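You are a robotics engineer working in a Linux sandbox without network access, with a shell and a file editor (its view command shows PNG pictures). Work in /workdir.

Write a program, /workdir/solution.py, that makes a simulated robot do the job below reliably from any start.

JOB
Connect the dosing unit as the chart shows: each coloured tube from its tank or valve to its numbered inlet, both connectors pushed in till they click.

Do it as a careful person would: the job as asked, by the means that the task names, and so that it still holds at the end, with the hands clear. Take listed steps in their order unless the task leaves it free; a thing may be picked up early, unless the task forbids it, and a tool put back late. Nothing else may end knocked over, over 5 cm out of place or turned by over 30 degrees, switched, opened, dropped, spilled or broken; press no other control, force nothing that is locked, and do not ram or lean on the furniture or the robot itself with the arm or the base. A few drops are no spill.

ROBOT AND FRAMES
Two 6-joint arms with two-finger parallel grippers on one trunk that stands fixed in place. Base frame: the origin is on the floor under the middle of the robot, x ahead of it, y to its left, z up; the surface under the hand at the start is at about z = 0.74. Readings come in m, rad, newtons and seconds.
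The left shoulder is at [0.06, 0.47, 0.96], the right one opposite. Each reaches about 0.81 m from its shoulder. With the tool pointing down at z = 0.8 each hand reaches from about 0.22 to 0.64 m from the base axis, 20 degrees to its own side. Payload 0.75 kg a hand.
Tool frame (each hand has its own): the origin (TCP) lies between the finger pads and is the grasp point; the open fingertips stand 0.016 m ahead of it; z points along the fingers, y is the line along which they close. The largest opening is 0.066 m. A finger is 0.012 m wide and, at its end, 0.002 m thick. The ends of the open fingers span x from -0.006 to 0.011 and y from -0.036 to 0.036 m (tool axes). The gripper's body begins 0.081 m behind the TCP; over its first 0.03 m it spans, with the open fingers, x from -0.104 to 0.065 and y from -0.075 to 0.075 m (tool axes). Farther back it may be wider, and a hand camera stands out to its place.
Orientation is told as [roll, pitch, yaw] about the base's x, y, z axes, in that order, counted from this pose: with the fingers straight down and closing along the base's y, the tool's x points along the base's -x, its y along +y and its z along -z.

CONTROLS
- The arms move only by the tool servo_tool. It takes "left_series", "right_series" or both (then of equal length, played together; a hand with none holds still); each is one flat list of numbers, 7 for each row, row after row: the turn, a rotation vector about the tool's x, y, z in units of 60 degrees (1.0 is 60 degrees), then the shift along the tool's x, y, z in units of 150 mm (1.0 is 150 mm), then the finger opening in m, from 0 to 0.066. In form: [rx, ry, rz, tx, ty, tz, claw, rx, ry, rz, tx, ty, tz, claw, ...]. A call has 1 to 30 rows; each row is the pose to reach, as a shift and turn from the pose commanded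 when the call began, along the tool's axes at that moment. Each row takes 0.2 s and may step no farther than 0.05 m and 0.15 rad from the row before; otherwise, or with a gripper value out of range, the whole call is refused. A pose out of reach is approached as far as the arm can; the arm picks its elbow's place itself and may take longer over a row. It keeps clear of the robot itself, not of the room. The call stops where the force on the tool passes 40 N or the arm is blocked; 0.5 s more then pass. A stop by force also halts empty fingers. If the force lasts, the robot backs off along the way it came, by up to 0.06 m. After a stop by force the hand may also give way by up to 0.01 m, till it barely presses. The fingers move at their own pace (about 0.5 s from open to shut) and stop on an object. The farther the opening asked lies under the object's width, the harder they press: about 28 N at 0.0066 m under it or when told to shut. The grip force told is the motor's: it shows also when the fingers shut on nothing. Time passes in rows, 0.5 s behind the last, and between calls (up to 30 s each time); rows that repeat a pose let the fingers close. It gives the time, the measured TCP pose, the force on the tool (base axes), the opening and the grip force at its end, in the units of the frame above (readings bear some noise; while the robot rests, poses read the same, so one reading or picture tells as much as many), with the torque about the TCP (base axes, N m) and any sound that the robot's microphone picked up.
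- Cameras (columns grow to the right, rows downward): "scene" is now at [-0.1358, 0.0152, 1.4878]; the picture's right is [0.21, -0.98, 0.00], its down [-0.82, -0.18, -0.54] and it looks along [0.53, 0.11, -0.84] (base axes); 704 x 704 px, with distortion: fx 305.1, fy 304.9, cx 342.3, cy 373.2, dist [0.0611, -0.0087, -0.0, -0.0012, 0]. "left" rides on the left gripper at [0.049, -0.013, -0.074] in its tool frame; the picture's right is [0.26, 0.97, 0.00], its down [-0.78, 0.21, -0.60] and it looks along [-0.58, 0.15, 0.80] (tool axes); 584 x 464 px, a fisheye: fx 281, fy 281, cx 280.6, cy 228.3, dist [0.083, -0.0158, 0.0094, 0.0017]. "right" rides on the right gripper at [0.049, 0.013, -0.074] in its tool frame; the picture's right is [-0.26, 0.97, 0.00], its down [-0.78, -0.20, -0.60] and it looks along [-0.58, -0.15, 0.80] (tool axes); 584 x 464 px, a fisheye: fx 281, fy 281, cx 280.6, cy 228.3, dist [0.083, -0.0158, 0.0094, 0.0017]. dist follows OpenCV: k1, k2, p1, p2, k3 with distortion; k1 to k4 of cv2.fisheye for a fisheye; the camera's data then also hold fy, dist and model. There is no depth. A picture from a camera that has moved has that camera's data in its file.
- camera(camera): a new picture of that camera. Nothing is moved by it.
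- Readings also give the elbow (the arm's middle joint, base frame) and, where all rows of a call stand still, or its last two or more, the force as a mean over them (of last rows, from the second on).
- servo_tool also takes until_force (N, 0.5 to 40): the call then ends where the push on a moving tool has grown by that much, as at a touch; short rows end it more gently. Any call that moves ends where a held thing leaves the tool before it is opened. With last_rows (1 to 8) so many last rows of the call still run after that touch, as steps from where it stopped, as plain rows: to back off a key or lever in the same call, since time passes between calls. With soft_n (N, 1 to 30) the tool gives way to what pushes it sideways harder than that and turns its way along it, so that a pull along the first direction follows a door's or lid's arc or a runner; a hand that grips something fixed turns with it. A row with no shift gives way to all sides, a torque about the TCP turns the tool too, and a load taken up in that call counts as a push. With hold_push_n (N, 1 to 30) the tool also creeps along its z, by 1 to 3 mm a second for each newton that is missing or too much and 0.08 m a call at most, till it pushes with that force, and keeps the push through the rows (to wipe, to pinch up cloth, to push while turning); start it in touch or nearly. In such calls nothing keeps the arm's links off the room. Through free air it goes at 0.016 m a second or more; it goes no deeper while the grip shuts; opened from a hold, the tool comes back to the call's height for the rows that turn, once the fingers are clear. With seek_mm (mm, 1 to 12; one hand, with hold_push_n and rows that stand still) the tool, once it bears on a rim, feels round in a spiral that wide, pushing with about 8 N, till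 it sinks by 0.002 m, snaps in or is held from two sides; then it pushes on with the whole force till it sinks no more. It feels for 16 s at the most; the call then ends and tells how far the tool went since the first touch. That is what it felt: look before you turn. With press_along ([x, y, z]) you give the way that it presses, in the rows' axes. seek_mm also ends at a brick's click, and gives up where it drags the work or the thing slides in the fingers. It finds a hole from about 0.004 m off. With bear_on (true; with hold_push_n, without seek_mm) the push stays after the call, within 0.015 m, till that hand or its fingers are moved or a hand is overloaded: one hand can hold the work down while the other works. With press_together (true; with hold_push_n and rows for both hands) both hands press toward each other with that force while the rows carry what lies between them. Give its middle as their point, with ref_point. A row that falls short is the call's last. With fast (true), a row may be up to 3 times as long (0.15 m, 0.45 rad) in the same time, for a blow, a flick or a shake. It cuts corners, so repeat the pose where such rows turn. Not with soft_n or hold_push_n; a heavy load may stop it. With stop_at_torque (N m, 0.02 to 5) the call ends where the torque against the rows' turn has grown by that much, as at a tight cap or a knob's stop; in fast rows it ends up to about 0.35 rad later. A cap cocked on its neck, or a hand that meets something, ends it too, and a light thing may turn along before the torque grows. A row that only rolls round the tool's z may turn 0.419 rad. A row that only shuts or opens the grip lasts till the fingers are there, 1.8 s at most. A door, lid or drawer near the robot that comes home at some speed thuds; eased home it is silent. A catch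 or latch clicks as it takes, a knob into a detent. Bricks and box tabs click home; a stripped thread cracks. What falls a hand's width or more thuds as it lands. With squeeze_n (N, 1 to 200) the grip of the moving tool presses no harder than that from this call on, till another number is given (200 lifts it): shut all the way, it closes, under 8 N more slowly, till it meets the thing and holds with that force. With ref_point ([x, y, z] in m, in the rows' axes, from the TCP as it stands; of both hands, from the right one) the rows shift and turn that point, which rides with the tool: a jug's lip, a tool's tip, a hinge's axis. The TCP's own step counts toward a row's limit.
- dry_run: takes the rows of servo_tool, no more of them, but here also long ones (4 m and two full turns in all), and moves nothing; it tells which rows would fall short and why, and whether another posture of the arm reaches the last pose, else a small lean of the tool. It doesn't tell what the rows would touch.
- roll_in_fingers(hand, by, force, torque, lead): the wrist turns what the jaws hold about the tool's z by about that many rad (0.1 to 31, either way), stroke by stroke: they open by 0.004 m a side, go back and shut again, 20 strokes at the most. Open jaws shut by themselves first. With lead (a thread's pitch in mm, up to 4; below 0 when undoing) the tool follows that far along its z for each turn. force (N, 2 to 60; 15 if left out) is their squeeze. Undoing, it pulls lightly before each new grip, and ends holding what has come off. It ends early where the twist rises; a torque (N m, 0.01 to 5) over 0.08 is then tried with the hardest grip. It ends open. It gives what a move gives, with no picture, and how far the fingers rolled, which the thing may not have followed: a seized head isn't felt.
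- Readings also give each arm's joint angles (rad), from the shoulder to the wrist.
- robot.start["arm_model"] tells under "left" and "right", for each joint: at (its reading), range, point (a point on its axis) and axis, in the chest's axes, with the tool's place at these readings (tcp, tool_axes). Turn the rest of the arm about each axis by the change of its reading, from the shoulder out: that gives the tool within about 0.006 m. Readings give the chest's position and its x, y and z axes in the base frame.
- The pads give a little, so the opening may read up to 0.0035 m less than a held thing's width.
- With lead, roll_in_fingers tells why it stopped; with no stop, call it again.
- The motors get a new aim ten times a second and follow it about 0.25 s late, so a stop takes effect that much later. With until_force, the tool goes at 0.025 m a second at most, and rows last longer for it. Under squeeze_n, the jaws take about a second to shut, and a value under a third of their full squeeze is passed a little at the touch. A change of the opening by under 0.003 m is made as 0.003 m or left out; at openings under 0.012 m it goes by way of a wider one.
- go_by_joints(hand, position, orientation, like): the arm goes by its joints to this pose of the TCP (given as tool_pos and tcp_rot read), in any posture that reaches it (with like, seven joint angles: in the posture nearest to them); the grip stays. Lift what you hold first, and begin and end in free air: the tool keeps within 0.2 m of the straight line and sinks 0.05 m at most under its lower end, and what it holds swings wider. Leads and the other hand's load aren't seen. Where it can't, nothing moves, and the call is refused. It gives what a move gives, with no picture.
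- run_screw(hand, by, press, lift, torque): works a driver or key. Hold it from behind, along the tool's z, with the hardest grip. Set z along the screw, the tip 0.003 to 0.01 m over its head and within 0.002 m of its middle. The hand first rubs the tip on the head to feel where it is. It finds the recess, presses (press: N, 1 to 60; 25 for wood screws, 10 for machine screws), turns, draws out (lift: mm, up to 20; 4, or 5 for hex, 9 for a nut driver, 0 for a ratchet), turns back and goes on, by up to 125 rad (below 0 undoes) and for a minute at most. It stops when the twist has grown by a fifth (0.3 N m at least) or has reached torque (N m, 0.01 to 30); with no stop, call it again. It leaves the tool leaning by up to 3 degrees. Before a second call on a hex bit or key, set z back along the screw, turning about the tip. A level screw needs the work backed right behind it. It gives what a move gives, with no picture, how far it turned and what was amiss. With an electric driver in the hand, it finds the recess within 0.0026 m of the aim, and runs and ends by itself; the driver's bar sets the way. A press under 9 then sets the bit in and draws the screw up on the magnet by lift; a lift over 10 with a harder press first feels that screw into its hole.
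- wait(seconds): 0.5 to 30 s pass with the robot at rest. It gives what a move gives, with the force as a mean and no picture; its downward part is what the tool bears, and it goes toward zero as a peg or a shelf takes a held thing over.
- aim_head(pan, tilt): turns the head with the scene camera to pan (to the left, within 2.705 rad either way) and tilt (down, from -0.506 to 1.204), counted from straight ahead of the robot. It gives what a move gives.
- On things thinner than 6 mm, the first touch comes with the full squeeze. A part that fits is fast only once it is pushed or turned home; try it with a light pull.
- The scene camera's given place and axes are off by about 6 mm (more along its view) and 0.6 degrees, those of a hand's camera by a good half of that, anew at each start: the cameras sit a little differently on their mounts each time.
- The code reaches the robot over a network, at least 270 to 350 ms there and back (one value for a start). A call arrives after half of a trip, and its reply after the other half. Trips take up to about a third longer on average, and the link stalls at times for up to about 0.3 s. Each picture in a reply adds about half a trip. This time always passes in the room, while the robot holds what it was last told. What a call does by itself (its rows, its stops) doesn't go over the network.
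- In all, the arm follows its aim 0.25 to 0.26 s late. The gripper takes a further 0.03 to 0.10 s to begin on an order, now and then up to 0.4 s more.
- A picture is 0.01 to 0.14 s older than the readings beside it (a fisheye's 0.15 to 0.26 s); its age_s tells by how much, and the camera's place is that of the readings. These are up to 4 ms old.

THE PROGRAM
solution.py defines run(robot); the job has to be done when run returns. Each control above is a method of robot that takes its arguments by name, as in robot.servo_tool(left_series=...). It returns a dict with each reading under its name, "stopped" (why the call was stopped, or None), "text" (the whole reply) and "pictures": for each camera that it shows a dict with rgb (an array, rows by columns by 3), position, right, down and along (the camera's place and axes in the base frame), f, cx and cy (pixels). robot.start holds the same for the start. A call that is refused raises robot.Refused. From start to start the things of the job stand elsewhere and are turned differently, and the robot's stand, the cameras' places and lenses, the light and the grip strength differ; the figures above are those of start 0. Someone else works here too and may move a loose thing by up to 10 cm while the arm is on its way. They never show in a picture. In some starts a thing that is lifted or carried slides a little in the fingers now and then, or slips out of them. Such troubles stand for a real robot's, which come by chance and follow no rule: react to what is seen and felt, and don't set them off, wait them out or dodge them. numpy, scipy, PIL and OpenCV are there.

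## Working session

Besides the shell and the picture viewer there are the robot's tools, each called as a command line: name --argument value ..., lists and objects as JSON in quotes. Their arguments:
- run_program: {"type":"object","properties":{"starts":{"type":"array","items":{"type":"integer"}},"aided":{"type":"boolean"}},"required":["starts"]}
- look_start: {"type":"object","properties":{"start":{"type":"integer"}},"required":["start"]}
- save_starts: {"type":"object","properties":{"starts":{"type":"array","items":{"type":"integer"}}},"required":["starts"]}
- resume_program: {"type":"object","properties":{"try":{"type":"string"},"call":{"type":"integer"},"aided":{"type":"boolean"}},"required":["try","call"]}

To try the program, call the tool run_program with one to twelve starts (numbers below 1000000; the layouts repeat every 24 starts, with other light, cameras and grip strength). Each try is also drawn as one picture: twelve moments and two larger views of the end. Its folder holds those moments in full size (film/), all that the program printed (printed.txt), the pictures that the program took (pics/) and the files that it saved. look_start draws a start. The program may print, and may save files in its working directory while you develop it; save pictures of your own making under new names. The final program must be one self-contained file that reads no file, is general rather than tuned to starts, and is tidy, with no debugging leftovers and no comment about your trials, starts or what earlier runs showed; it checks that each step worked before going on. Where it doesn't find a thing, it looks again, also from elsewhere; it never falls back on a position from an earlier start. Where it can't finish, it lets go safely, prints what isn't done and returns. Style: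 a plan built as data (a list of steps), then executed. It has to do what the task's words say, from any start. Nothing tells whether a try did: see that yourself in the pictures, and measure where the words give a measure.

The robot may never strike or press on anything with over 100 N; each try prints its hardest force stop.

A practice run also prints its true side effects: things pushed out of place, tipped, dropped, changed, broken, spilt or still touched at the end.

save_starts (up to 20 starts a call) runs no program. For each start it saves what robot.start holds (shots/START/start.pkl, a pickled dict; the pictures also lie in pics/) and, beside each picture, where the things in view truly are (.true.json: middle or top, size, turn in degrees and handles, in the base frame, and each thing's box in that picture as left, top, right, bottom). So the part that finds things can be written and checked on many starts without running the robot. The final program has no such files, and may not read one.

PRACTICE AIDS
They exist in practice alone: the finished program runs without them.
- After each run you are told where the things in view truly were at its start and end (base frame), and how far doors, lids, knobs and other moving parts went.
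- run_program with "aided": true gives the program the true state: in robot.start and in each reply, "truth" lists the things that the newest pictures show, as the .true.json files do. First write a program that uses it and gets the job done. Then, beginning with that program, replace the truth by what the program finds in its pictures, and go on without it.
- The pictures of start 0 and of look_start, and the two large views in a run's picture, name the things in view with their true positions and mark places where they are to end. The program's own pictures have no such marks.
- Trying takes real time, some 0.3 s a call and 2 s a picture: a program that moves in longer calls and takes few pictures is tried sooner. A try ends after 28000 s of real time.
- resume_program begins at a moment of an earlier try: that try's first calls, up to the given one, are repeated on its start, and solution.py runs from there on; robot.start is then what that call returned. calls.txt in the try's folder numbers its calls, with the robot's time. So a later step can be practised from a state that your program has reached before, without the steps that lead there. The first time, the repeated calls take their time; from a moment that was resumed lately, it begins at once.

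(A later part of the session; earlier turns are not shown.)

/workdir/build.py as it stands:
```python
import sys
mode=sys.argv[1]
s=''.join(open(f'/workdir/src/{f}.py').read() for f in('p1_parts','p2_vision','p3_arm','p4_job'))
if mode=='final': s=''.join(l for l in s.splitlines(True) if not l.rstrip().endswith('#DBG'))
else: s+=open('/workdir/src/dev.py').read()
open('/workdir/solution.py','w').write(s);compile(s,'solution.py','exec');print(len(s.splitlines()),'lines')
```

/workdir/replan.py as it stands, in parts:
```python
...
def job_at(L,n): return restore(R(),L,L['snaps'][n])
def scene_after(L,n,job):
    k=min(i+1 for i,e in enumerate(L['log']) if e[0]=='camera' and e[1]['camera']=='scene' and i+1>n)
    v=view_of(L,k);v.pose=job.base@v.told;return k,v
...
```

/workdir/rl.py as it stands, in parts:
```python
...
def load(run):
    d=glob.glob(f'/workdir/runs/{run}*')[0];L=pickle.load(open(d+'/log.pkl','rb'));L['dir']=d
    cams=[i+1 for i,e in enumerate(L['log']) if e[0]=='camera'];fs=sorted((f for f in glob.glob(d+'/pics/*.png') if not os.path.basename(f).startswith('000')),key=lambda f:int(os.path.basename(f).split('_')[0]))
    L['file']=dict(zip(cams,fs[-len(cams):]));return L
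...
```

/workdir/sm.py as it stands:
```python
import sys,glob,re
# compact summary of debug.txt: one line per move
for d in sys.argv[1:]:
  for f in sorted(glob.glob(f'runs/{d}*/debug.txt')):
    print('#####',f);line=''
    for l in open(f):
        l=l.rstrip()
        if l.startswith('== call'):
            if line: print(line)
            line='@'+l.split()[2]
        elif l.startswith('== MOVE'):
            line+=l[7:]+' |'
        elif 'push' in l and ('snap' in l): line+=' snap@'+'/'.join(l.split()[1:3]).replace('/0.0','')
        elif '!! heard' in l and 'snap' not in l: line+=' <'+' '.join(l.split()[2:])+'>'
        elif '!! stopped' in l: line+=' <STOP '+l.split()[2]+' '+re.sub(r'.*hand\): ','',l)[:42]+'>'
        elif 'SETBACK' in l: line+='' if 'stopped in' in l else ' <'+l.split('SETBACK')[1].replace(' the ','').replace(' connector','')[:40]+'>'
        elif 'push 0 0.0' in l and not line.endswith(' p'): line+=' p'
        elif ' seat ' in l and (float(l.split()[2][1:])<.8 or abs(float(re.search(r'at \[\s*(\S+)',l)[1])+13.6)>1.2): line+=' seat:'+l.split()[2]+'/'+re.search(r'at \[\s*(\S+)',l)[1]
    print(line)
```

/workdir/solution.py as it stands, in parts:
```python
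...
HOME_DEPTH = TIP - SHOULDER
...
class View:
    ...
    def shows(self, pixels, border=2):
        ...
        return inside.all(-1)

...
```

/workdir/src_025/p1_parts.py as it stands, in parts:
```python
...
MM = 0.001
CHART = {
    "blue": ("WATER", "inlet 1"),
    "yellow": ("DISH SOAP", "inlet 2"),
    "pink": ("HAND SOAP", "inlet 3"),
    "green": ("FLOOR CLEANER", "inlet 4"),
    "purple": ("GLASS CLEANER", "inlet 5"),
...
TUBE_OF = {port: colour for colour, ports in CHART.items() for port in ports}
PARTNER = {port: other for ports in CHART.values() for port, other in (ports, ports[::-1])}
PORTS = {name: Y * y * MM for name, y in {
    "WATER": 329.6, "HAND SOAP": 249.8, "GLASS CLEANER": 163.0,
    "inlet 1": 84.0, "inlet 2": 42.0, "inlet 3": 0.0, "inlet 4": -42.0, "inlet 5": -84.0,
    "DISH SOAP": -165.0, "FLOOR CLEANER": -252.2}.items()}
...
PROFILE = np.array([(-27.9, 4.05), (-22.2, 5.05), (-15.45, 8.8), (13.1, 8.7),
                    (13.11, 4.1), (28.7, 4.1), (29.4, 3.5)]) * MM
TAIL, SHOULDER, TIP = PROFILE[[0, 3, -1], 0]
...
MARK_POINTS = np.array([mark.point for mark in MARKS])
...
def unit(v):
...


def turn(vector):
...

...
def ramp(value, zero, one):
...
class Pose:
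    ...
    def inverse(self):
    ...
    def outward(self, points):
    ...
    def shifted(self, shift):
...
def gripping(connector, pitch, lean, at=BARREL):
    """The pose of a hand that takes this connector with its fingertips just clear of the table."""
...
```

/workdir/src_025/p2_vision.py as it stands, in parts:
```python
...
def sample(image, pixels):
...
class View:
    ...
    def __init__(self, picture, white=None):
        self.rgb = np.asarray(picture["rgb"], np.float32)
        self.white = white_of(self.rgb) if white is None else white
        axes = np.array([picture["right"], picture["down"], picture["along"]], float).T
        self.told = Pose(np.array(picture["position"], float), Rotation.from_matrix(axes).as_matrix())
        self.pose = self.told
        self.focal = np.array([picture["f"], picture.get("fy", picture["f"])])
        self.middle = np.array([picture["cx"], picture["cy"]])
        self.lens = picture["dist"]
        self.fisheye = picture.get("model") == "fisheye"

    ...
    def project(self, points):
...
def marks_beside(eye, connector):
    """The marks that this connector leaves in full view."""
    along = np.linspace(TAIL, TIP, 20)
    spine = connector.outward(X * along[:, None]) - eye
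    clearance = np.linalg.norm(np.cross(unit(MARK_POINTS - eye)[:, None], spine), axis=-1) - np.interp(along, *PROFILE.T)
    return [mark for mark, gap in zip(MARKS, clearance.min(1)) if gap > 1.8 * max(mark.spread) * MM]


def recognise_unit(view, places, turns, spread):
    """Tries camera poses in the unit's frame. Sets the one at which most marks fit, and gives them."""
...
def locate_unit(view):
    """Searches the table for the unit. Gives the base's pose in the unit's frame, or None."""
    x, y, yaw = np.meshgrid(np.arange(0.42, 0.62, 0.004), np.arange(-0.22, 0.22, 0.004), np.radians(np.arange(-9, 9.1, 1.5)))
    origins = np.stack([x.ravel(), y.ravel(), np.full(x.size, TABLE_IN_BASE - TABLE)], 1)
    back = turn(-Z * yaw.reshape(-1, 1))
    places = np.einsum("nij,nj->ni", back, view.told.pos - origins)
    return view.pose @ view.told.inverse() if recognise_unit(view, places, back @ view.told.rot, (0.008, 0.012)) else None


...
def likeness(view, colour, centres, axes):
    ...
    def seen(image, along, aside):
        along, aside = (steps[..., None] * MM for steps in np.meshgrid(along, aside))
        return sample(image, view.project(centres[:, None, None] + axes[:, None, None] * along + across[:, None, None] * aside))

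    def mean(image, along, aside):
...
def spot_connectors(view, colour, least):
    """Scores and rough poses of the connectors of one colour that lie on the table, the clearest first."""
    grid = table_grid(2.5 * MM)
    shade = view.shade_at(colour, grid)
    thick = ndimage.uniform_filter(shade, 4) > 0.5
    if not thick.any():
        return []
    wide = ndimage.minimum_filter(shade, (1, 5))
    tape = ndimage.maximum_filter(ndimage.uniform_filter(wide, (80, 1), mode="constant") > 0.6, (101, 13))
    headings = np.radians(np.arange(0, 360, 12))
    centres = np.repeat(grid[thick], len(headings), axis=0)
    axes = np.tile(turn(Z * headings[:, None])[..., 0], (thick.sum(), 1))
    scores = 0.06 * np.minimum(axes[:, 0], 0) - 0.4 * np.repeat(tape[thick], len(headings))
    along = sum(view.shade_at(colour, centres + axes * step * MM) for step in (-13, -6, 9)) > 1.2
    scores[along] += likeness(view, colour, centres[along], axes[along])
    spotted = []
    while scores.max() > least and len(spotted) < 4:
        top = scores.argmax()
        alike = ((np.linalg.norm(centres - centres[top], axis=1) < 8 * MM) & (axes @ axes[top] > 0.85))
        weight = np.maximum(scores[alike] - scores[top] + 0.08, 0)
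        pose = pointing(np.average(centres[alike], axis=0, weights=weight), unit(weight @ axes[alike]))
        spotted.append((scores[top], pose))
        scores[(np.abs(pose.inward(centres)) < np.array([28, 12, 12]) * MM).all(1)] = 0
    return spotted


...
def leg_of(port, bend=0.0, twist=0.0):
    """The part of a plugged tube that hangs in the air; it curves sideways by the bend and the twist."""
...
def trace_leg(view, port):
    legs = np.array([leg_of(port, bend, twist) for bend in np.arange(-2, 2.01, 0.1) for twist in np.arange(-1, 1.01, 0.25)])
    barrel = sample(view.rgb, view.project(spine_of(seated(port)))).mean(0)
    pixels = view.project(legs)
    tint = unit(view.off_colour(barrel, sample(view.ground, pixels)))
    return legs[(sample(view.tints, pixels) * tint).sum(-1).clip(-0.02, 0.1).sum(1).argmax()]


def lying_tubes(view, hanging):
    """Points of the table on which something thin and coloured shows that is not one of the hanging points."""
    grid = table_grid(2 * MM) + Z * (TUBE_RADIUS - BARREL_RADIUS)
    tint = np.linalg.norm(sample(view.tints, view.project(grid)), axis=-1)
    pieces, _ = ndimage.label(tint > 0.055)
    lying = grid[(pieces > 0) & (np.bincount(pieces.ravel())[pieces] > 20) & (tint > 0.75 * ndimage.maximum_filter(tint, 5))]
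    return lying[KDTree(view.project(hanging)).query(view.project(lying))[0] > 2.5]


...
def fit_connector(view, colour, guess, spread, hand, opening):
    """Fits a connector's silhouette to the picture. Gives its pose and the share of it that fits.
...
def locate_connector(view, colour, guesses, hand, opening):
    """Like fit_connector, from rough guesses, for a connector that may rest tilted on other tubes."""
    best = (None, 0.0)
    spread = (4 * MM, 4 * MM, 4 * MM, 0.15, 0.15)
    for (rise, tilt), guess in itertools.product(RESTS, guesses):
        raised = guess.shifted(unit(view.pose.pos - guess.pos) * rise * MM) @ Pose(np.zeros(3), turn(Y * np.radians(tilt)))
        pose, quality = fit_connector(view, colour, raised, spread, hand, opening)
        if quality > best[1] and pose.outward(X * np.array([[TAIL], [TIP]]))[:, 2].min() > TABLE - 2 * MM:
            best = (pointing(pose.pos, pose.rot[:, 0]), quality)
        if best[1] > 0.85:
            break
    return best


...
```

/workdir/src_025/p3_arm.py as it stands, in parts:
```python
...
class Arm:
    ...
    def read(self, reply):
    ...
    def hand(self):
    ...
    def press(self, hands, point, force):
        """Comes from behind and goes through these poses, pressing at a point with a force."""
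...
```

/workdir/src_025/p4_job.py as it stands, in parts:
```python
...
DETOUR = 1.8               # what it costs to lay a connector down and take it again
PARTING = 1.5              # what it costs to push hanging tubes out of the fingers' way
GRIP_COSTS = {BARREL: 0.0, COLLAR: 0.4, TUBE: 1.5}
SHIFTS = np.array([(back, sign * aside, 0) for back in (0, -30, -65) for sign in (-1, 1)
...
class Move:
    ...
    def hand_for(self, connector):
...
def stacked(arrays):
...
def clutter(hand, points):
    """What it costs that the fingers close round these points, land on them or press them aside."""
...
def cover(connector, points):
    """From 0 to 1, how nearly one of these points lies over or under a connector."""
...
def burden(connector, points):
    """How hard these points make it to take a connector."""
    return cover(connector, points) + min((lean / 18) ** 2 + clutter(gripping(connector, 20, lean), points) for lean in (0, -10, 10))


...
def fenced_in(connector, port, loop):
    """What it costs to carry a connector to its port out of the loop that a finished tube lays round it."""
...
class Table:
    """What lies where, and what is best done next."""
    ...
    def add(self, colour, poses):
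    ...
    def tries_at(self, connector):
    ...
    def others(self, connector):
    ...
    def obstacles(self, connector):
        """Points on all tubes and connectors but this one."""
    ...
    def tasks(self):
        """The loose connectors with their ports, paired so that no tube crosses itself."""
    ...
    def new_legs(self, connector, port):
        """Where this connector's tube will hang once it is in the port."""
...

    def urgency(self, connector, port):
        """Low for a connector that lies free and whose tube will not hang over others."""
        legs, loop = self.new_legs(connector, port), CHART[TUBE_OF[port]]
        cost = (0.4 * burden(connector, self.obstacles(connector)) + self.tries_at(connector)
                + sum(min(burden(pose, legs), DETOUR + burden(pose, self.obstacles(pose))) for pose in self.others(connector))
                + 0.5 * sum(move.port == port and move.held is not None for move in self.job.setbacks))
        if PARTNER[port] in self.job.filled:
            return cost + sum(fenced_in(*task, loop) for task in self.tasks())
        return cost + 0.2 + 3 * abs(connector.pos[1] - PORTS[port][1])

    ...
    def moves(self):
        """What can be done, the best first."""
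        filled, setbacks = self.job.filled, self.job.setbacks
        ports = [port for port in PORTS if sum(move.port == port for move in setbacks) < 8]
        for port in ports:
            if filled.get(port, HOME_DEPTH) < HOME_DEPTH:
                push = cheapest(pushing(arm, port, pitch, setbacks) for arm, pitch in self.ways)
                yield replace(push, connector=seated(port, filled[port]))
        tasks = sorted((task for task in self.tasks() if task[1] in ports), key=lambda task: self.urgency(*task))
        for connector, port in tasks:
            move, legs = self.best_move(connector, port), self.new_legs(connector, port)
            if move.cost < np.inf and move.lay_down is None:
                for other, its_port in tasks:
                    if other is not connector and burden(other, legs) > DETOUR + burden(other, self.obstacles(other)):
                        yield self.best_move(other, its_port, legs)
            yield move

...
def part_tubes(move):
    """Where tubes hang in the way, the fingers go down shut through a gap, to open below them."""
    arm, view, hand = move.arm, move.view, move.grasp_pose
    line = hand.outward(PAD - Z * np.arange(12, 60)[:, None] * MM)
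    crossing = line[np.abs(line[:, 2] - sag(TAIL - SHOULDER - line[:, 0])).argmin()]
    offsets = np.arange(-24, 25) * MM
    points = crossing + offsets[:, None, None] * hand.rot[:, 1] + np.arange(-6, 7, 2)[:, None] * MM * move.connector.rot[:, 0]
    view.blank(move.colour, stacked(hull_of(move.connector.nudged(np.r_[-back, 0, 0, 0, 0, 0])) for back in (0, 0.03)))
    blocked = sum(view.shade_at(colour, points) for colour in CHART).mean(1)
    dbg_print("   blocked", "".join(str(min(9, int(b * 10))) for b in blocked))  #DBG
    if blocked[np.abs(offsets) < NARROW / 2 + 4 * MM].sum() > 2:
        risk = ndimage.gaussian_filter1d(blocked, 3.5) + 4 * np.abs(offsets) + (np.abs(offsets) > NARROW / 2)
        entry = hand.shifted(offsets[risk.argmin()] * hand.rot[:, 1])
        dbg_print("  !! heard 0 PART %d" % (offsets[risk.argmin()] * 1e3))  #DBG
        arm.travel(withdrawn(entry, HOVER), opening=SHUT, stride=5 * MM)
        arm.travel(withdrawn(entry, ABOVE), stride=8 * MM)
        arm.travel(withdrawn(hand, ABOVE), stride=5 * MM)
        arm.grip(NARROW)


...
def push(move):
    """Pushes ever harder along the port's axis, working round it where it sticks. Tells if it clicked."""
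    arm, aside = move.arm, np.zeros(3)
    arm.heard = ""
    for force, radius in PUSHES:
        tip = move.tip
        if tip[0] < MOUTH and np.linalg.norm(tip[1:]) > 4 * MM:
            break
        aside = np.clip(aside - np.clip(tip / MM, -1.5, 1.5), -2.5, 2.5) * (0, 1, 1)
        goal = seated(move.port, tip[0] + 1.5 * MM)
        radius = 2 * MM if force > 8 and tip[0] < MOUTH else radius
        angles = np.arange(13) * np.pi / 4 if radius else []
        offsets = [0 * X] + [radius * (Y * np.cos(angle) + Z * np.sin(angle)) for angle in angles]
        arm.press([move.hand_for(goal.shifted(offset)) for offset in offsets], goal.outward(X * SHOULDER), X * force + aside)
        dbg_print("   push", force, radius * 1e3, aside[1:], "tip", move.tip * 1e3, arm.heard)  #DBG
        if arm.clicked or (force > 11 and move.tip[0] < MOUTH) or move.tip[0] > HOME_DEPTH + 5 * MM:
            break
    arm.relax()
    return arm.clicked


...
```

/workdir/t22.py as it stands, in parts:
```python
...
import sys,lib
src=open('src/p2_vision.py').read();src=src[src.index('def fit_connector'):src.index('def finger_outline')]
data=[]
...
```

View /workdir/v/a.png

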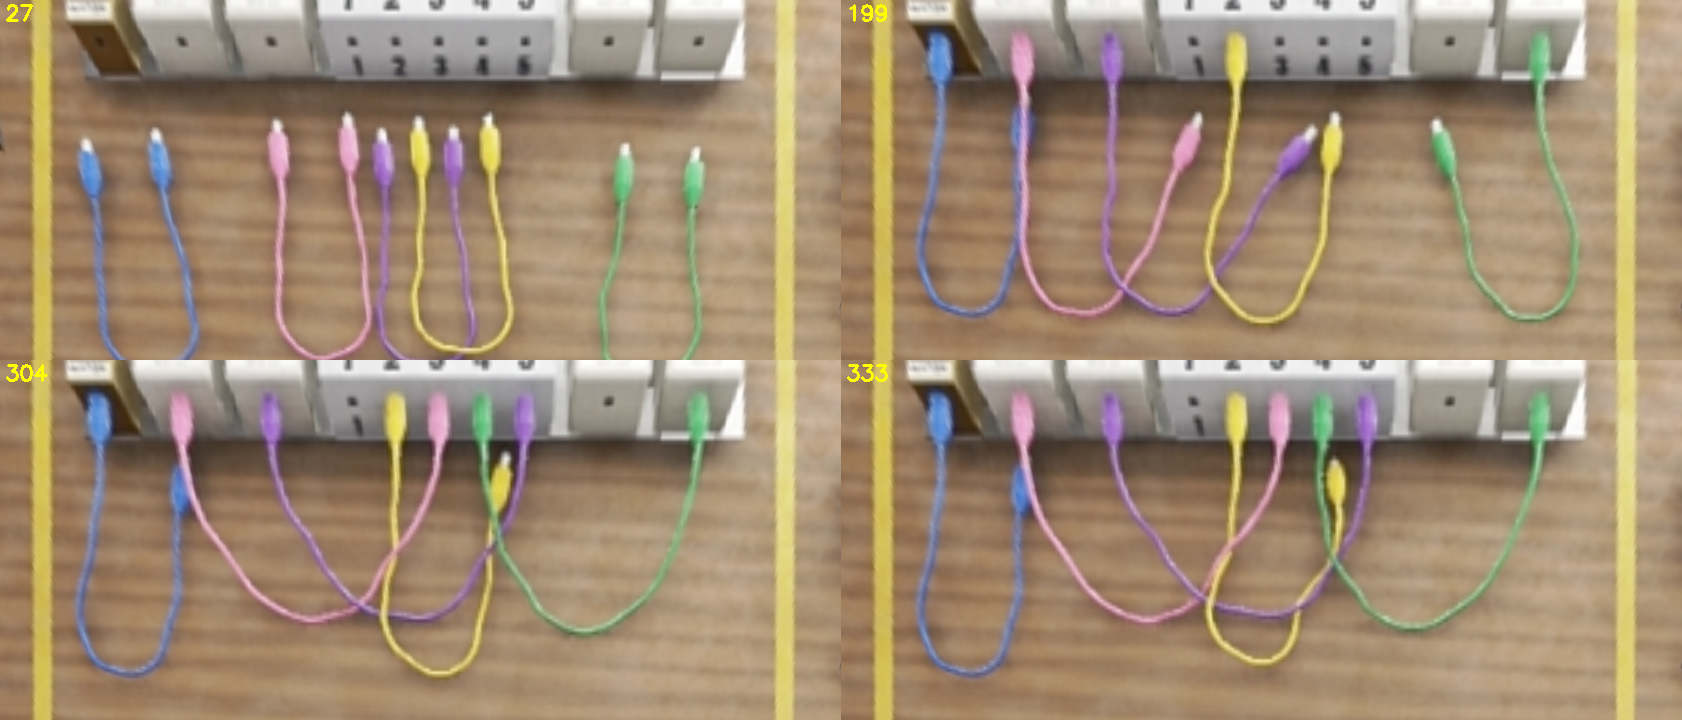

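```bash
cd /workdir && for r in 023 024 025; do python sm.py $r | awk '/#####/{s=$2} /PART|k[1-9]\./{print s, $0}' | sed 's#runs/##; s#/debug.txt##' | cut -c1-190; done; cat replan.py
```

```text
023_start25 @172 blu(-143,247,-47) i1 l P12 L-10/0 c2.7 k2.2 | <0 PART 0> p snap@14
023_start25 @274 pur(-108,62,-12) GLASS l P12 L10/0 c1.8 k1.3 | p snap@14
023_start25 @338 yel(-64,-62,12) i2 r P30 L0/20 c3.7 k1.5 | <0 PART 8> <yellow is not where it was seen> seat:q0.00/-13.1
023_start25 @358 yel(-54,-87,4) i2 r P24 L0/20 c4.1 k1.5 | <0 PART -8> p snap@14
023_start28 @372 pur(-23,-19,0) i5 r P18 L-10/0 c3.7 k3.4 | <0 PART 3> p snap@18
023_start28 @414 gre(-88,-164,29) i4 r P12 L-10/0 c2.1 k1.5 | <0 PART 5> p snap@14
023_start37 @203 pin(-71,163,-26) HAND  l P18 L0/0 c1.6 k1.5 | <0 PART 8> p snap@14
023_start38 @421 pur(-148,163,59) i5 l P18 L10/10 c3.1 k0.3 TO(-213,103) | <0 PART -2>
023_start38 @498 pur(-107,28,35) GLASS l P12 L-10/0 c3.4 k1.5 | p <purple does not click into GLASS CLEANER> seat:q1.00/-20.3
023_start38 @538 pur(-19,163,0) GLASS l P24 L0/0 c1.3 k3.0 INPORT | p snap@18/1.0
023_start38 @564 yel(-102,-39,-25) DISH  r P18 L10/0 c3.0 k2.6 | p snap@16
023_start40 @282 yel(-24,-71,-24) i2 r P30 L20/20 c5.8 k2.4 | <yellow does not show infingers>
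023_start41 @200 pin(-101,205,12) HAND  l P12 L-10/0 c1.9 k1.2 | p snap@16
023_start43 @321 pin(-98,117,-36) i3 l P24 L10/-10 c2.6 k1.5 | <STOP 337 the force on the tool passed its limit at >
023_start43 @445 yel(-15,42,0) i2 l P24 L0/0 c0.1 k3.0 INPORT | p <469 pop> p snap@16
024_start44 @262 pin(-151,224,59) HAND  l P18 L0/0 c3.1 k3.1 | p snap@16
024_start45 @215 yel(-107,-135,-36) DISH  r P18 L10/0 c1.6 k1.2 | p snap@16
024_start45 @299 pin(-131,178,12) HAND  l P24 L10/0 c3.6 k3.2 | <0 PART 1> p snap@18
024_start45 @379 pin(-71,112,-31) i3 r P18 L20/0 c2.8 k1.5 | <STOP 392 the held thing left the tool; the commande>
024_start45 @415 pin(-90,83,-57) i3 r P12 L10/0 c3.3 k1.5 | p snap@16
024_start47 @287 pin(-73,66,50) HAND  l P12 L-10/-10 c4.8 k1.8 COLLAR TO(-138,126) | < RETHINK>
024_start47 @293 pin(-76,69,36) HAND  l P24 L0/0 c2.2 k1.9 | <STOP 306 the held thing left the tool; the commande> seat:q0.00/-13.1
024_start47 @312 pin(-74,53,35) HAND  l P18 L-10/0 c2.3 k1.5 | < RETHINK>
024_start47 @318 pin(-76,54,31) HAND  l P18 L-10/0 c2.3 k1.5 | p snap@16
024_start47 @438 pur(-127,-12,-36) i5 r P18 L20/0 c3.6 k1.9 | p snap@16
024_start47 @498 pin(-14,0,0) i3 r P30 L10/10 c0.9 k3.0 INPORT | p <526 pop> p snap@14
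024_start48 @269 pur(-74,-20,-39) i5 r P18 L10/0 c3.5 k2.5 | < RETHINK>
024_start49 @361 gre(-53,-188,-23) i4 r P18 L10/10 c1.6 k1.0 | <STOP 370 the held thing left the tool; the commande>
024_start49 @377 gre(-50,-184,-24) i4 r P30 L0/0 c2.4 k1.6 | <fingers do not holdgreen> seat:q0.00/-13.1
024_start49 @393 gre(-39,-164,-24) i4 r P30 L10/0 c4.5 k2.4 | <0 PART -6> <green is not where it was seen>
024_start49 @418 gre(-38,-160,-20) i4 r P12 L0/0 c5.6 k1.5 COLLAR TO(-68,-205) | <0 PART -12>
024_start49 @497 yel(-14,-165,0) DISH  r P18 L0/0 c0.1 k3.0 INPORT | p <521 pop> p snap@18 seat:q1.00/-14.8
024_start51 @167 pur(-73,66,1) GLASS l P30 L20/0 c1.9 k0.0 | <0 PART -1> p snap@14
024_start51 @207 pur(-40,-19,0) i5 r P18 L0/0 c3.6 k0.0 TUBE TO(-60,-64) | <0 PART -13>
024_start51 @227 pin(-40,105,-24) i3 l P24 L20/-10 c3.6 k1.5 | p snap@18/1.0
024_start51 @303 yel(-44,-87,-36) i2 r P30 L20/20 c4.4 k1.3 | <yellow cannot be brought before inlet 2>
024_start51 @335 pur(-46,-43,-12) i5 r P30 L0/0 c2.6 k0.0 COLLAR TO(-60,-103) | <0 PART 5>
024_start51 @391 gre(-81,-169,20) i4 r P18 L0/10 c1.8 k1.5 | <0 PART -10> p snap@14
024_start51 @428 yel(-65,-10,-3) i2 l P24 L-10/0 c2.1 k1.5 | <0 PART 0> p snap@21/2.0
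024_start51 @497 blu(-14,84,0) i1 l P18 L0/0 c0.1 k3.0 INPORT | p <521 pop> p snap@16
024_start52 @196 yel(-26,-43,-12) i2 r P18 L0/0 c3.7 k3.6 | <0 PART 0> <fingers do not holdyellow>
024_start52 @222 pur(-24,-24,-12) i5 r P18 L-10/0 c3.7 k3.4 | <0 PART 7> p snap@16
024_start52 @264 gre(-88,-164,30) i4 r P12 L-10/0 c2.1 k1.5 | <0 PART 13> p snap@16
024_start52 @384 blu(-69,253,-24) i1 l P18 L10/-20 c3.6 k2.2 | <0 PART 0> p snap@18
024_start53 @300 blu(-181,296,71) i1 l P18 L10/0 c1.2 k0.8 | <0 PART 0> p snap@16
024_start53 @371 gre(-63,-246,-12) i4 r P30 L0/0 c2.9 k0.2 COLLAR TO(-63,-234) | <0 PART 1>
024_start55 @209 pur(-114,-36,3) i5 r P18 L10/0 c1.4 k1.0 | p snap@16
024_start55 @308 gre(-58,-160,-24) i4 r P30 L10/0 c2.1 k1.5 | <0 PART 0> p snap@19/2.0
025_start56 @304 yel(-46,-60,-12) DISH  r P30 L10/0 c2.4 k1.5 | <0 PART 0> <yellow does not show infingers> seat:q0.00/-13.1
025_start56 @333 yel(-52,-52,0) DISH  l P30 L-10/-10 c4.5 k1.5 TO(-117,-112) | < RETHINK>
025_start56 @374 yel(-51,-52,0) DISH  r P18 L10/10 c4.9 k1.5 COLLAR TO(-60,-132) | < RETHINK>
025_start56 @380 yel(-52,-54,4) DISH  r P30 L10/0 c4.1 k1.6 | <fingers do not holdyellow> seat:q0.00/-13.1
025_start56 @395 yel(-45,-39,24) DISH  r P24 L-10/0 c4.2 k1.5 | < RETHINK>
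025_start56 @401 yel(-51,-39,16) DISH  l P30 L-10/-10 c5.4 k1.5 COLLAR TO(-116,-17) | <0 PART -6> <fingers do not holdyellow>
025_start56 @420 yel(-46,-37,24) DISH  r P24 L-10/0 c4.4 k1.7 | < RETHINK>
025_start56 @426 yel(-49,-37,20) DISH  l P30 L-10/-10 c5.6 k1.5 COLLAR TO(-114,-15) | <0 PART -7> <STOP 444 the force on the tool passed its limit at >
025_start56 @450 yel(-44,-36,21) DISH  r P30 L0/0 c4.3 k1.6 | < RETHINK>
025_start56 @456 yel(-47,-37,20) DISH  l P30 L-10/-10 c5.7 k1.5 COLLAR TO(-112,-15) | <0 PART -8> <fingers do not holdyellow>
025_start56 @482 yel(-44,-32,25) DISH  r P30 L10/10 c5.5 k1.5 COLLAR TO(-109,-112) | <0 PART -5>
025_start56 @567 gre(-15,-42,0) i4 l P24 L-10/-10 c0.6 k3.0 INPORT | p <593 pop> p snap@14
025_start59 @307 yel(-96,-41,27) i2 l P18 L-10/0 c1.9 k1.5 | p snap@14
025_start60 @338 pur(-27,-8,-7) GLASS l P30 L0/0 c4.6 k1.5 COLLAR TO(-92,-20) | <0 PART -3>
025_start60 @363 pur(-95,-40,-24) GLASS l P24 L-10/0 c1.8 k1.4 | p snap@18/1.0
025_start61 @202 pin(-67,160,-23) HAND  l P18 L0/0 c1.6 k1.5 | <0 PART 9> p snap@18
025_start63 @233 pur(-101,97,12) GLASS l P30 L0/0 c2.1 k1.2 | <0 PART -1> p snap@23/3.0
025_start63 @282 pur(-38,92,32) i5 r P30 L0/0 c2.8 k1.3 | p snap@18/1.0
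025_start63 @349 pin(-57,117,-24) i3 l P18 L-10/-10 c3.9 k1.0 TO(-122,85) |
025_start64 @126 pur(-79,-4,12) i5 r P24 L0/0 c0.1 k0.0 | <0 PART 3> p snap@16
025_start65 @263 pin(-55,105,-23) i3 l P24 L0/-10 c2.3 k1.5 | p snap@14
025_start71 @347 gre(-84,-234,7) i4 r P24 L-20/0 c3.2 k1.3 | <0 PART 0> p snap@14
from rl import *
import sys,time
exec(open('/workdir/src/dev.py').read().split('_run = run')[0])
class R: pass
def job_at(L,n): return restore(R(),L,L['snaps'][n])
def scene_after(L,n,job):
    k=min(i+1 for i,e in enumerate(L['log']) if e[0]=='camera' and e[1]['camera']=='scene' and i+1>n)
    v=view_of(L,k);v.pose=job.base@v.told;return k,v
if __name__=='__main__':
  L=load(sys.argv[1])
  mem=None
  for n in L['snaps']:
    job=job_at(L,n);k,v=scene_after(L,n,job)
    if len(sys.argv)>2 and str(k) not in sys.argv[2:]: continue
    job.last_seen=mem or job.last_seen;t0=time.time();t=Table(job,v);mem=t.loose;D['n']=k;D['out']=[];dbg_table(t,t.next_move());print(k,D['out'][0].split('loose')[1] if len(sys.argv)>2 else '',*[o[8:] for o in D['out'][1:]],'%.1fs'%(time.time()-t0))
```

```bash
cd /workdir && cat rl.py; cat > t34.py <<'E'
from replan import *
L=load(sys.argv[1])
for n in L['snaps']:
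    job=job_at(L,n);k,v=scene_after(L,n,job)
    if str(k) not in sys.argv[2:]: continue
    t=Table(job,v);print('==',k)
    for c,p in sorted(t.tasks(),key=lambda x:t.urgency(*x)):
        legs=t.new_legs(c,p)
        print(TUBE_OF[p],p,(c.pos*1e3).round(),'urg %.2f own %.2f'%(t.urgency(c,p),burden(c,t.obstacles(c))),[('%.1f/%.1f'%(burden(o,legs),burden(o,t.obstacles(o))),int(o.pos[1]*1e3)) for o in t.others(c)])
E
python t34.py 025_start56 130 165 199 234 269
```

```text
from lib import *
from PIL import Image
import glob,os
def load(run):
    d=glob.glob(f'/workdir/runs/{run}*')[0];L=pickle.load(open(d+'/log.pkl','rb'));L['dir']=d
    cams=[i+1 for i,e in enumerate(L['log']) if e[0]=='camera'];fs=sorted((f for f in glob.glob(d+'/pics/*.png') if not os.path.basename(f).startswith('000')),key=lambda f:int(os.path.basename(f).split('_')[0]))
    L['file']=dict(zip(cams,fs[-len(cams):]));return L
def view_of(L,n,white=None):
    name,kw,e=L['log'][n-1];c=kw['camera'];p=dict(e['pictures'][c]);p['rgb']=np.array(Image.open(L['file'][n]).convert('RGB'));return View(p,white)
def fit_view(L,f):
    v=view_of(L,f['n'],f['white']);v.pose=Pose(*f['cam']);return v
def crop(v,pose,size=150,z=3,pts=None,label=''):
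    im=cv2.resize((255*(v.rgb/255)**.8).astype(np.uint8),None,fx=z,fy=z,interpolation=cv2.INTER_CUBIC)
    if pts is None: pts=v.project(pose.outward(outline(pose.inward(v.pose.pos))[0]))
    for u in pts: cv2.circle(im,tuple(int(x) for x in u*z+z/2),1,(0,255,0),-1)
    c=(v.project(pose.pos)*z).astype(int);im=np.pad(im,((600,600),(600,600),(0,0)));h=size*z//2;c=np.clip(c+600,h,[im.shape[1]-h,im.shape[0]-h])
    im=im[c[1]-h:c[1]+h,c[0]-h:c[0]+h].copy();cv2.putText(im,label,(5,20),0,.6,(255,255,0),2);return im
def sheet(ims,cols,out='v/a.png'):
    ims=list(ims)+[ims[0]*0]*(-len(ims)%cols)
    Image.fromarray(np.vstack([np.hstack(ims[i:i+cols]) for i in range(0,len(ims),cols)])).save(out)
== 130
yellow inlet 2 [-70.  23. -38.] urg 0.57 own 0.78 [('0.0/3.6', 289), ('0.0/0.8', 360), ('0.0/1.6', -48), ('0.0/1.8', 97), ('0.0/0.0', -164), ('0.0/0.6', -12)]
blue WATER [-94. 361. -38.] urg 0.61 own 0.80 [('0.0/3.6', 289), ('0.0/1.6', -48), ('0.0/0.8', 22), ('0.0/1.8', 97), ('0.0/0.0', -164), ('0.0/0.6', -12)]
purple inlet 5 [-79. -12. -38.] urg 1.32 own 0.57 [('0.0/3.6', 289), ('0.0/0.8', 360), ('0.6/1.6', -48), ('0.0/0.8', 22), ('0.0/1.8', 97), ('0.0/0.0', -164)]
green inlet 4 [ -74. -164.  -38.] urg 2.59 own 0.00 [('0.0/3.6', 289), ('0.0/0.8', 360), ('2.5/1.6', -48), ('0.0/0.8', 22), ('0.0/1.8', 97), ('0.1/0.6', -12)]
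yellow DISH SOAP [-69. -48. -38.] urg 3.01 own 1.64 [('0.0/3.6', 289), ('0.0/0.8', 360), ('0.0/0.8', 22), ('0.0/1.8', 97), ('2.5/0.0', -164), ('0.0/0.6', -12)]
pink inlet 3 [-69.  97. -38.] urg 3.56 own 1.76 [('0.0/3.6', 289), ('0.0/0.8', 360), ('0.0/1.6', -48), ('1.7/0.8', 22), ('0.0/0.0', -164), ('1.1/0.6', -12)]
blue inlet 1 [-84. 290. -38.] urg 4.75 own 3.59 [('0.0/0.8', 360), ('0.0/1.6', -48), ('0.0/0.8', 22), ('2.5/1.8', 97), ('0.0/0.0', -164), ('0.0/0.6', -12)]
== 165
blue WATER [-94. 361. -38.] urg 0.61 own 0.79 [('0.0/3.6', 289), ('0.0/1.6', -49), ('0.0/1.7', 97), ('0.0/0.0', -164), ('0.0/0.9', -14)]
purple inlet 5 [-78. -14. -38.] urg 1.20 own 0.94 [('0.0/3.6', 289), ('0.0/0.8', 360), ('0.4/1.6', -49), ('0.0/1.7', 97), ('0.0/0.0', -164)]
yellow DISH SOAP [-67. -50. -38.] urg 2.47 own 1.65 [('0.0/3.6', 289), ('0.0/0.8', 360), ('0.0/1.7', 97), ('2.5/0.0', -164), ('0.0/0.9', -14)]
green inlet 4 [ -74. -164.  -38.] urg 2.95 own 0.00 [('0.0/3.6', 289), ('0.0/0.8', 360), ('2.5/1.6', -49), ('0.0/1.7', 97), ('0.5/0.9', -14)]
pink inlet 3 [-68.  98. -38.] urg 3.18 own 1.70 [('0.0/3.6', 289), ('0.0/0.8', 360), ('0.0/1.6', -49), ('0.0/0.0', -164), ('2.5/0.9', -14)]
blue inlet 1 [-84. 290. -38.] urg 4.74 own 3.57 [('0.0/0.8', 360), ('0.0/1.6', -49), ('2.5/1.7', 97), ('0.0/0.0', -164), ('0.0/0.9', -14)]
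== 199
purple inlet 5 [-78. -14. -38.] urg 1.14 own 0.93 [('0.4/1.5', -49), ('0.0/1.8', 97), ('0.0/0.0', -164)]
yellow DISH SOAP [-67. -49. -38.] urg 2.40 own 1.48 [('0.0/1.8', 97), ('2.5/0.0', -164), ('0.0/0.9', -14)]
green inlet 4 [ -74. -165.  -38.] urg 2.95 own 0.00 [('2.5/1.5', -49), ('0.0/1.8', 97), ('0.4/0.9', -14)]
pink inlet 3 [-69.  98. -38.] urg 3.21 own 1.76 [('0.0/1.5', -49), ('0.0/0.0', -164), ('2.5/0.9', -14)]
== 234
pink inlet 3 [-68.  97. -38.] urg 0.21 own 0.52 [('0.0/2.1', -53), ('0.0/0.0', -164)]
green inlet 4 [ -74. -165.  -38.] urg 2.50 own 0.00 [('2.5/2.1', -53), ('0.0/0.5', 97)]
yellow DISH SOAP [-64. -53. -38.] urg 2.63 own 2.08 [('0.0/0.5', 97), ('2.5/0.0', -164)]
== 269
green inlet 4 [ -74. -165.  -38.] urg 2.79 own 0.00 [('2.8/3.4', -60)]
yellow DISH SOAP [-47. -60. -38.] urg 3.15 own 3.38 [('2.5/0.0', -164)]
```

```bash
cd /workdir && cat lib.py | head -20; cat > t35.py <<'E'
from replan import *
import glob
def urgency2(self, connector, port):
    legs, loop = self.new_legs(connector, port), CHART[TUBE_OF[port]]
    passing = burden(connector, self.obstacles(connector)) - burden(connector, stacked([self.legs, self.plugs]))
    cost = (0.4 * passing + self.tries_at(connector)
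            + sum(min(burden(pose, legs), DETOUR + burden(pose, self.obstacles(pose))) for pose in self.others(connector))
            + 0.5 * sum(move.port == port and move.held is not None for move in self.job.setbacks))
    if PARTNER[port] in self.job.filled:
        return cost + sum(fenced_in(*task, loop) for task in self.tasks())
    return cost + 0.2 + 3 * abs(connector.pos[1] - PORTS[port][1])
tot=0
for d in sorted(glob.glob('runs/02[%s]_start*'%sys.argv[1])):
    run=os.path.basename(d);L=load(run)
    for n in L['snaps']:
        job=job_at(L,n)
        if len(job.filled)>8: continue
        k,v=scene_after(L,n,job);t=Table(job,v);T=list(t.tasks())
        if len(T)<2: continue
        tot+=1
        a=min(T,key=lambda x:t.urgency(*x));b=min(T,key=lambda x:urgency2(t,*x))
        if a is not b:
            f=lambda x:'%s %s %s u%.1f/%.1f own%.1f'%(TUBE_OF[x[1]],x[1],(x[0].pos[:2]*1e3).round(),t.urgency(*x),urgency2(t,*x),burden(x[0],t.obstacles(x[0])))
            print(run,k,f(a),'->',f(b),flush=True)
print(tot)
E
(timeout 560 python t35.py 4 > v/t35a.txt 2>&1 &) ; timeout 560 python t35.py 5 > v/t35b.txt 2>&1; sleep 5; cat v/t35a.txt v/t35b.txt
```

```text
import pickle,json,sys
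for f in ('p1_parts','p2_vision','p3_arm','p4_job'): exec(compile(open(f'/workdir/src/{f}.py').read(),f'/workdir/src/{f}.py','exec'))
from mont import mont
np.set_printoptions(precision=2,suppress=True,linewidth=200)
024_start45 299 purple inlet 5 [-68. -11.] u1.8/1.6 own0.7 -> pink HAND SOAP [-131.  179.] u2.4/0.4 own5.0
024_start47 266 purple inlet 5 [-143.  -47.] u1.6/1.2 own1.9 -> pink HAND SOAP [-62.  68.] u2.4/0.8 own6.0
024_start48 253 yellow inlet 2 [-54. -93.] u1.4/1.4 own1.6 -> blue inlet 1 [-90. 273.] u1.6/0.9 own1.9
024_start48 269 purple inlet 5 [-74. -21.] u1.6/1.1 own3.2 -> blue inlet 1 [-90. 273.] u1.6/0.9 own1.9
024_start48 296 yellow inlet 2 [-101.   33.] u0.9/0.9 own1.1 -> blue inlet 1 [-89. 273.] u1.3/0.6 own1.6
025_start56 269 green inlet 4 [ -74. -165.] u2.8/2.8 own0.0 -> yellow DISH SOAP [-47. -60.] u3.2/2.5 own3.4
025_start60 131 green inlet 4 [ -94. -251.] u0.8/0.8 own0.0 -> purple inlet 5 [-108.   -5.] u0.9/0.8 own1.2
025_start61 257 yellow inlet 2 [-82. -59.] u0.7/0.7 own1.7 -> pink inlet 3 [-34. 203.] u0.9/0.7 own2.3
025_start61 305 purple inlet 5 [-152.  -36.] u0.9/0.9 own0.1 -> pink inlet 3 [-34. 203.] u0.9/0.6 own2.2
025_start65 263 pink inlet 3 [-56. 105.] u1.1/0.4 own2.8 -> yellow inlet 2 [-75. -51.] u1.2/0.3 own3.0
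025_start66 198 green inlet 4 [ -49. -230.] u0.8/0.8 own0.0 -> pink inlet 3 [-126.   98.] u1.0/0.6 own2.6
116
```

```bash
cd /workdir && python - <<'E'
s=open('t35.py').read()
s=s.replace("    passing = burden(connector, self.obstacles(connector)) - burden(connector, stacked([self.legs, self.plugs]))\n","    passing = burden(connector, self.obstacles(connector))\n")
s=s.replace("min(burden(pose, legs), DETOUR","min(burden(pose, legs)*(1+0.7*ramp(pose.pos[0],-0.07,-0.05)), DETOUR")
open('t36.py','w').write(s)
E
(timeout 560 python t36.py 4 > v/t35a.txt 2>&1 &) ; timeout 560 python t36.py 35 > v/t35b.txt 2>&1; sleep 5; cat v/t35a.txt v/t35b.txt
```

```text
024_start47 377 purple inlet 5 [-140.  -14.] u2.5/3.8 own0.9 -> yellow DISH SOAP [ -52. -106.] u3.2/3.2 own1.8
024_start49 92 purple inlet 5 [-122.   -7.] u1.5/2.1 own0.0 -> green FLOOR CLEANER [ -69. -280.] u2.1/2.1 own0.0
024_start49 194 purple GLASS CLEANER [-103.   66.] u1.2/1.9 own0.0 -> yellow inlet 2 [-55. -57.] u1.6/1.6 own2.0
024_start49 296 green inlet 4 [ -51. -218.] u2.2/2.9 own0.1 -> yellow inlet 2 [-56. -56.] u2.8/2.8 own0.9
024_start51 207 blue WATER [-119.  343.] u1.9/3.2 own0.5 -> purple inlet 5 [-40. -20.] u2.0/2.2 own4.3
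024_start51 335 purple inlet 5 [-46. -43.] u4.0/5.7 own3.7 -> yellow inlet 2 [-45. -73.] u4.1/4.1 own2.7
024_start53 60 pink inlet 3 [-78. 130.] u0.9/1.0 own0.0 -> yellow DISH SOAP [ -56. -146.] u0.9/0.9 own1.6
134
023_start25 66 green FLOOR CLEANER [ -72. -277.] u0.6/0.7 own0.0 -> yellow DISH SOAP [ -59. -139.] u0.7/0.7 own1.0
023_start25 306 purple inlet 5 [-120.  -10.] u2.6/3.1 own0.2 -> yellow inlet 2 [-64. -62.] u2.6/2.6 own3.9
023_start37 61 green FLOOR CLEANER [ -47. -285.] u0.4/0.4 own0.0 -> yellow DISH SOAP [-122. -156.] u0.4/0.4 own0.5
023_start43 143 blue WATER [-73. 374.] u0.9/1.1 own0.3 -> green FLOOR CLEANER [ -50. -290.] u1.0/1.1 own0.0
025_start56 269 green inlet 4 [ -74. -165.] u2.8/4.7 own0.0 -> yellow DISH SOAP [-47. -60.] u3.2/3.2 own3.4
025_start61 305 purple inlet 5 [-152.  -36.] u0.9/1.1 own0.1 -> pink inlet 3 [-34. 203.] u0.9/0.9 own2.2
025_start64 166 purple GLASS CLEANER [-81.  70.] u0.5/0.7 own0.0 -> pink inlet 3 [-86. 123.] u0.6/0.6 own0.0
204
```

```bash
cd /workdir && python - <<'E'
def sub(f,a,b):
    s=open(f).read(); assert s.count(a)==1,(f,a,s.count(a)); open(f,'w').write(s.replace(a,b))
J='src/p4_job.py';V='src/p2_vision.py';A='src/p3_arm.py';P='src/p1_parts.py'
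sub(J,'''        cost = (0.4 * burden(connector, self.obstacles(connector)) + self.tries_at(connector)
                + sum(min(burden(pose, legs), DETOUR + burden(pose, self.obstacles(pose))) for pose in self.others(connector))
                + 0.5''','''        cost = (0.4 * burden(connector, self.obstacles(connector)) + self.tries_at(connector)
                + sum(self.harm(other, legs) for other in self.others(connector))
                + 0.5''')
sub(J,'''    def urgency(self, connector, port):''','''    def harm(self, connector, legs):
        """What it costs to hang tubes over a connector; close to the unit they hardly give way."""
        stiffness = 1 + 0.7 * ramp(connector.pos[0], -0.07, -0.05)
        return min(stiffness * burden(connector, legs), DETOUR + burden(connector, self.obstacles(connector)))

    def urgency(self, connector, port):''')
sub(J,"for move in setbacks) < 8]","for move in setbacks) < PATIENCE]")
sub(J,"GRIP_COSTS = {","PATIENCE = 10              # after so many setbacks a port is given up\nGRIP_COSTS = {")
sub(J,'''    return cover(connector, points) + min((lean / 18) ** 2 + clutter(gripping(connector, 20, lean), points) for lean in (0, -10, 10))
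''','''    grasps = [(lean / 18) ** 2 + clutter(gripping(connector, 20, lean), points) for lean in (0, -10, 10)]
    return cover(connector, points) + min(grasps)
''')
sub(J,'''    points = crossing + offsets[:, None, None] * hand.rot[:, 1] + np.arange(-6, 7, 2)[:, None] * MM * move.connector.rot[:, 0]
''','''    finger = crossing + np.arange(-6, 7, 2)[:, None] * MM * move.connector.rot[:, 0]
    points = finger + offsets[:, None, None] * hand.rot[:, 1]
''')
sub(J,'''        arm.press([move.hand_for(goal.shifted(offset)) for offset in offsets], goal.outward(X * SHOULDER), X * force + aside)
''','''        hands = [move.hand_for(goal.shifted(offset)) for offset in offsets]
        arm.press(hands, goal.outward(X * SHOULDER), X * force + aside)
''')
sub(V,'''    clearance = np.linalg.norm(np.cross(unit(MARK_POINTS - eye)[:, None], spine), axis=-1) - np.interp(along, *PROFILE.T)
''','''    sights = unit(MARK_POINTS - eye)[:, None]
    clearance = np.linalg.norm(np.cross(sights, spine), axis=-1) - np.interp(along, *PROFILE.T)
''')
sub(V,'''    x, y, yaw = np.meshgrid(np.arange(0.42, 0.62, 0.004), np.arange(-0.22, 0.22, 0.004), np.radians(np.arange(-9, 9.1, 1.5)))
''','''    x, y, yaw = np.meshgrid(np.arange(0.42, 0.62, 0.004), np.arange(-0.22, 0.22, 0.004),
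                            np.radians(np.arange(-9, 9.1, 1.5)))
''')
sub(V,'''    return view.pose @ view.told.inverse() if recognise_unit(view, places, back @ view.told.rot, (0.008, 0.012)) else None
''','''    found = recognise_unit(view, places, back @ view.told.rot, (0.008, 0.012))
    return view.pose @ view.told.inverse() if found else None
''')
sub(V,'''        return sample(image, view.project(centres[:, None, None] + axes[:, None, None] * along + across[:, None, None] * aside))
''','''        points = centres[:, None, None] + axes[:, None, None] * along + across[:, None, None] * aside
        return sample(image, view.project(points))
''')
sub(V,'''    legs = np.array([leg_of(port, bend, twist) for bend in np.arange(-2, 2.01, 0.1) for twist in np.arange(-1, 1.01, 0.25)])
''','''    """How the tube of a filled port is seen to hang."""
    legs = np.array([leg_of(port, bend, twist)
                     for bend in np.arange(-2, 2.01, 0.1) for twist in np.arange(-1, 1.01, 0.25)])
''')
sub(V,'''    lying = grid[(pieces > 0) & (np.bincount(pieces.ravel())[pieces] > 20) & (tint > 0.75 * ndimage.maximum_filter(tint, 5))]
''','''    long = (pieces > 0) & (np.bincount(pieces.ravel())[pieces] > 20)
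    lying = grid[long & (tint > 0.75 * ndimage.maximum_filter(tint, 5))]
''')
sub(V,'''        raised = guess.shifted(unit(view.pose.pos - guess.pos) * rise * MM) @ Pose(np.zeros(3), turn(Y * np.radians(tilt)))
        pose, quality = fit_connector(view, colour, raised, spread, hand, opening)
''','''        raised = guess.shifted(unit(view.pose.pos - guess.pos) * rise * MM)
        tipped = raised @ Pose(np.zeros(3), turn(Y * np.radians(tilt)))
        pose, quality = fit_connector(view, colour, tipped, spread, hand, opening)
''')
sub(V,'''    scores[along] += likeness''','''    if not along.any():
        return []
    scores[along] += likeness''')
sub(V,'''        self.pose = self.told
''','''        self.pose = self.told
        self.found = []            # the unit's marks in it, with their pixels
''')
E
python build.py final; awk 'length>120 {print FNR": "length}' solution.py
cat > lint.py <<'E'
import ast,re,sys
s=open('solution.py').read();t=ast.parse(s)
from collections import Counter
words=Counter(re.findall(r'[A-Za-z_]\w*',s))
names=set()
for n in ast.walk(t):
    if isinstance(n,(ast.FunctionDef,ast.ClassDef)): names.add(n.name)
    if isinstance(n,(ast.Import,ast.ImportFrom)): names|={(a.asname or a.name) for a in n.names}
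for n in t.body:
    if isinstance(n,ast.Assign):
        for x in ast.walk(n):
            if isinstance(x,ast.Name) and isinstance(x.ctx,ast.Store): names.add(x.id)
print('once:',[n for n in names if words[n]<2])
for f in ast.walk(t):
    if isinstance(f,ast.FunctionDef):
        st={x.id for x in ast.walk(f) if isinstance(x,ast.Name) and isinstance(x.ctx,ast.Store)}|{a.arg for a in f.args.args}
        ld={x.id for x in ast.walk(f) if isinstance(x,ast.Name) and isinstance(x.ctx,ast.Load)}
        u=st-ld-{'_','self'}
        if u: print(f.name,u)
st={x.attr for x in ast.walk(t) if isinstance(x,ast.Attribute) and isinstance(x.ctx,ast.Store)};ld={x.attr for x in ast.walk(t) if isinstance(x,ast.Attribute) and isinstance(x.ctx,ast.Load)}
print('attrs never read',st-ld)
import builtins
allst={x.id for x in ast.walk(t) if isinstance(x,ast.Name) and isinstance(x.ctx,ast.Store)}|names|{a.arg for f in ast.walk(t) if isinstance(f,(ast.FunctionDef,ast.Lambda)) for a in f.args.args+([f.args.vararg] if f.args.vararg else [])}|{h.name for h in ast.walk(t) if isinstance(h,ast.ExceptHandler)}
print('undefined',{x.id for x in ast.walk(t) if isinstance(x,ast.Name)}-allst-set(dir(builtins)))
E
python lint.py; sed -n '/^def run/,$p' solution.py
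```

```text
1548 lines
once: ['run', '__matmul__']
attrs never read set()
undefined set()
def run(robot):
    job = Job(robot)
    plan = [(job.find_unit,), *[(job.calibrate, arm) for arm in job.arms], (job.connect_all,)]
    try:
        for action, *arguments in plan:
            action(*arguments)
    except Setback as setback:
        print(f"Stopped: {setback}.")
    with contextlib.suppress(Setback):
        job.park()
    for port in PORTS:
        if job.filled.get(port) != HOME_DEPTH:
            print(f"Not done: the {TUBE_OF[port]} tube is not clicked into {port}.")
```

```bash
cd /workdir && python - <<'E'
f='src/p4_job.py';s=open(f).read()
a='''    for port in PORTS:
        if job.filled.get(port) != HOME_DEPTH:
            print(f"Not done: the {TUBE_OF[port]} tube is not clicked into {port}.")
'''
b='''    missing = [port for port in PORTS if job.filled.get(port) != HOME_DEPTH]
    for port in missing:
        print(f"Not done: the {TUBE_OF[port]} tube is not clicked into {port}.")
    if not missing:
        print("All tubes are connected as the chart shows.")
'''
assert a in s;open(f,'w').write(s.replace(a,b))
E
python build.py final && python lint.py && cp solution.py final_026.py && cp -r src src_026
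```

```text
1550 lines
once: ['run', '__matmul__']
attrs never read set()
undefined set()
```

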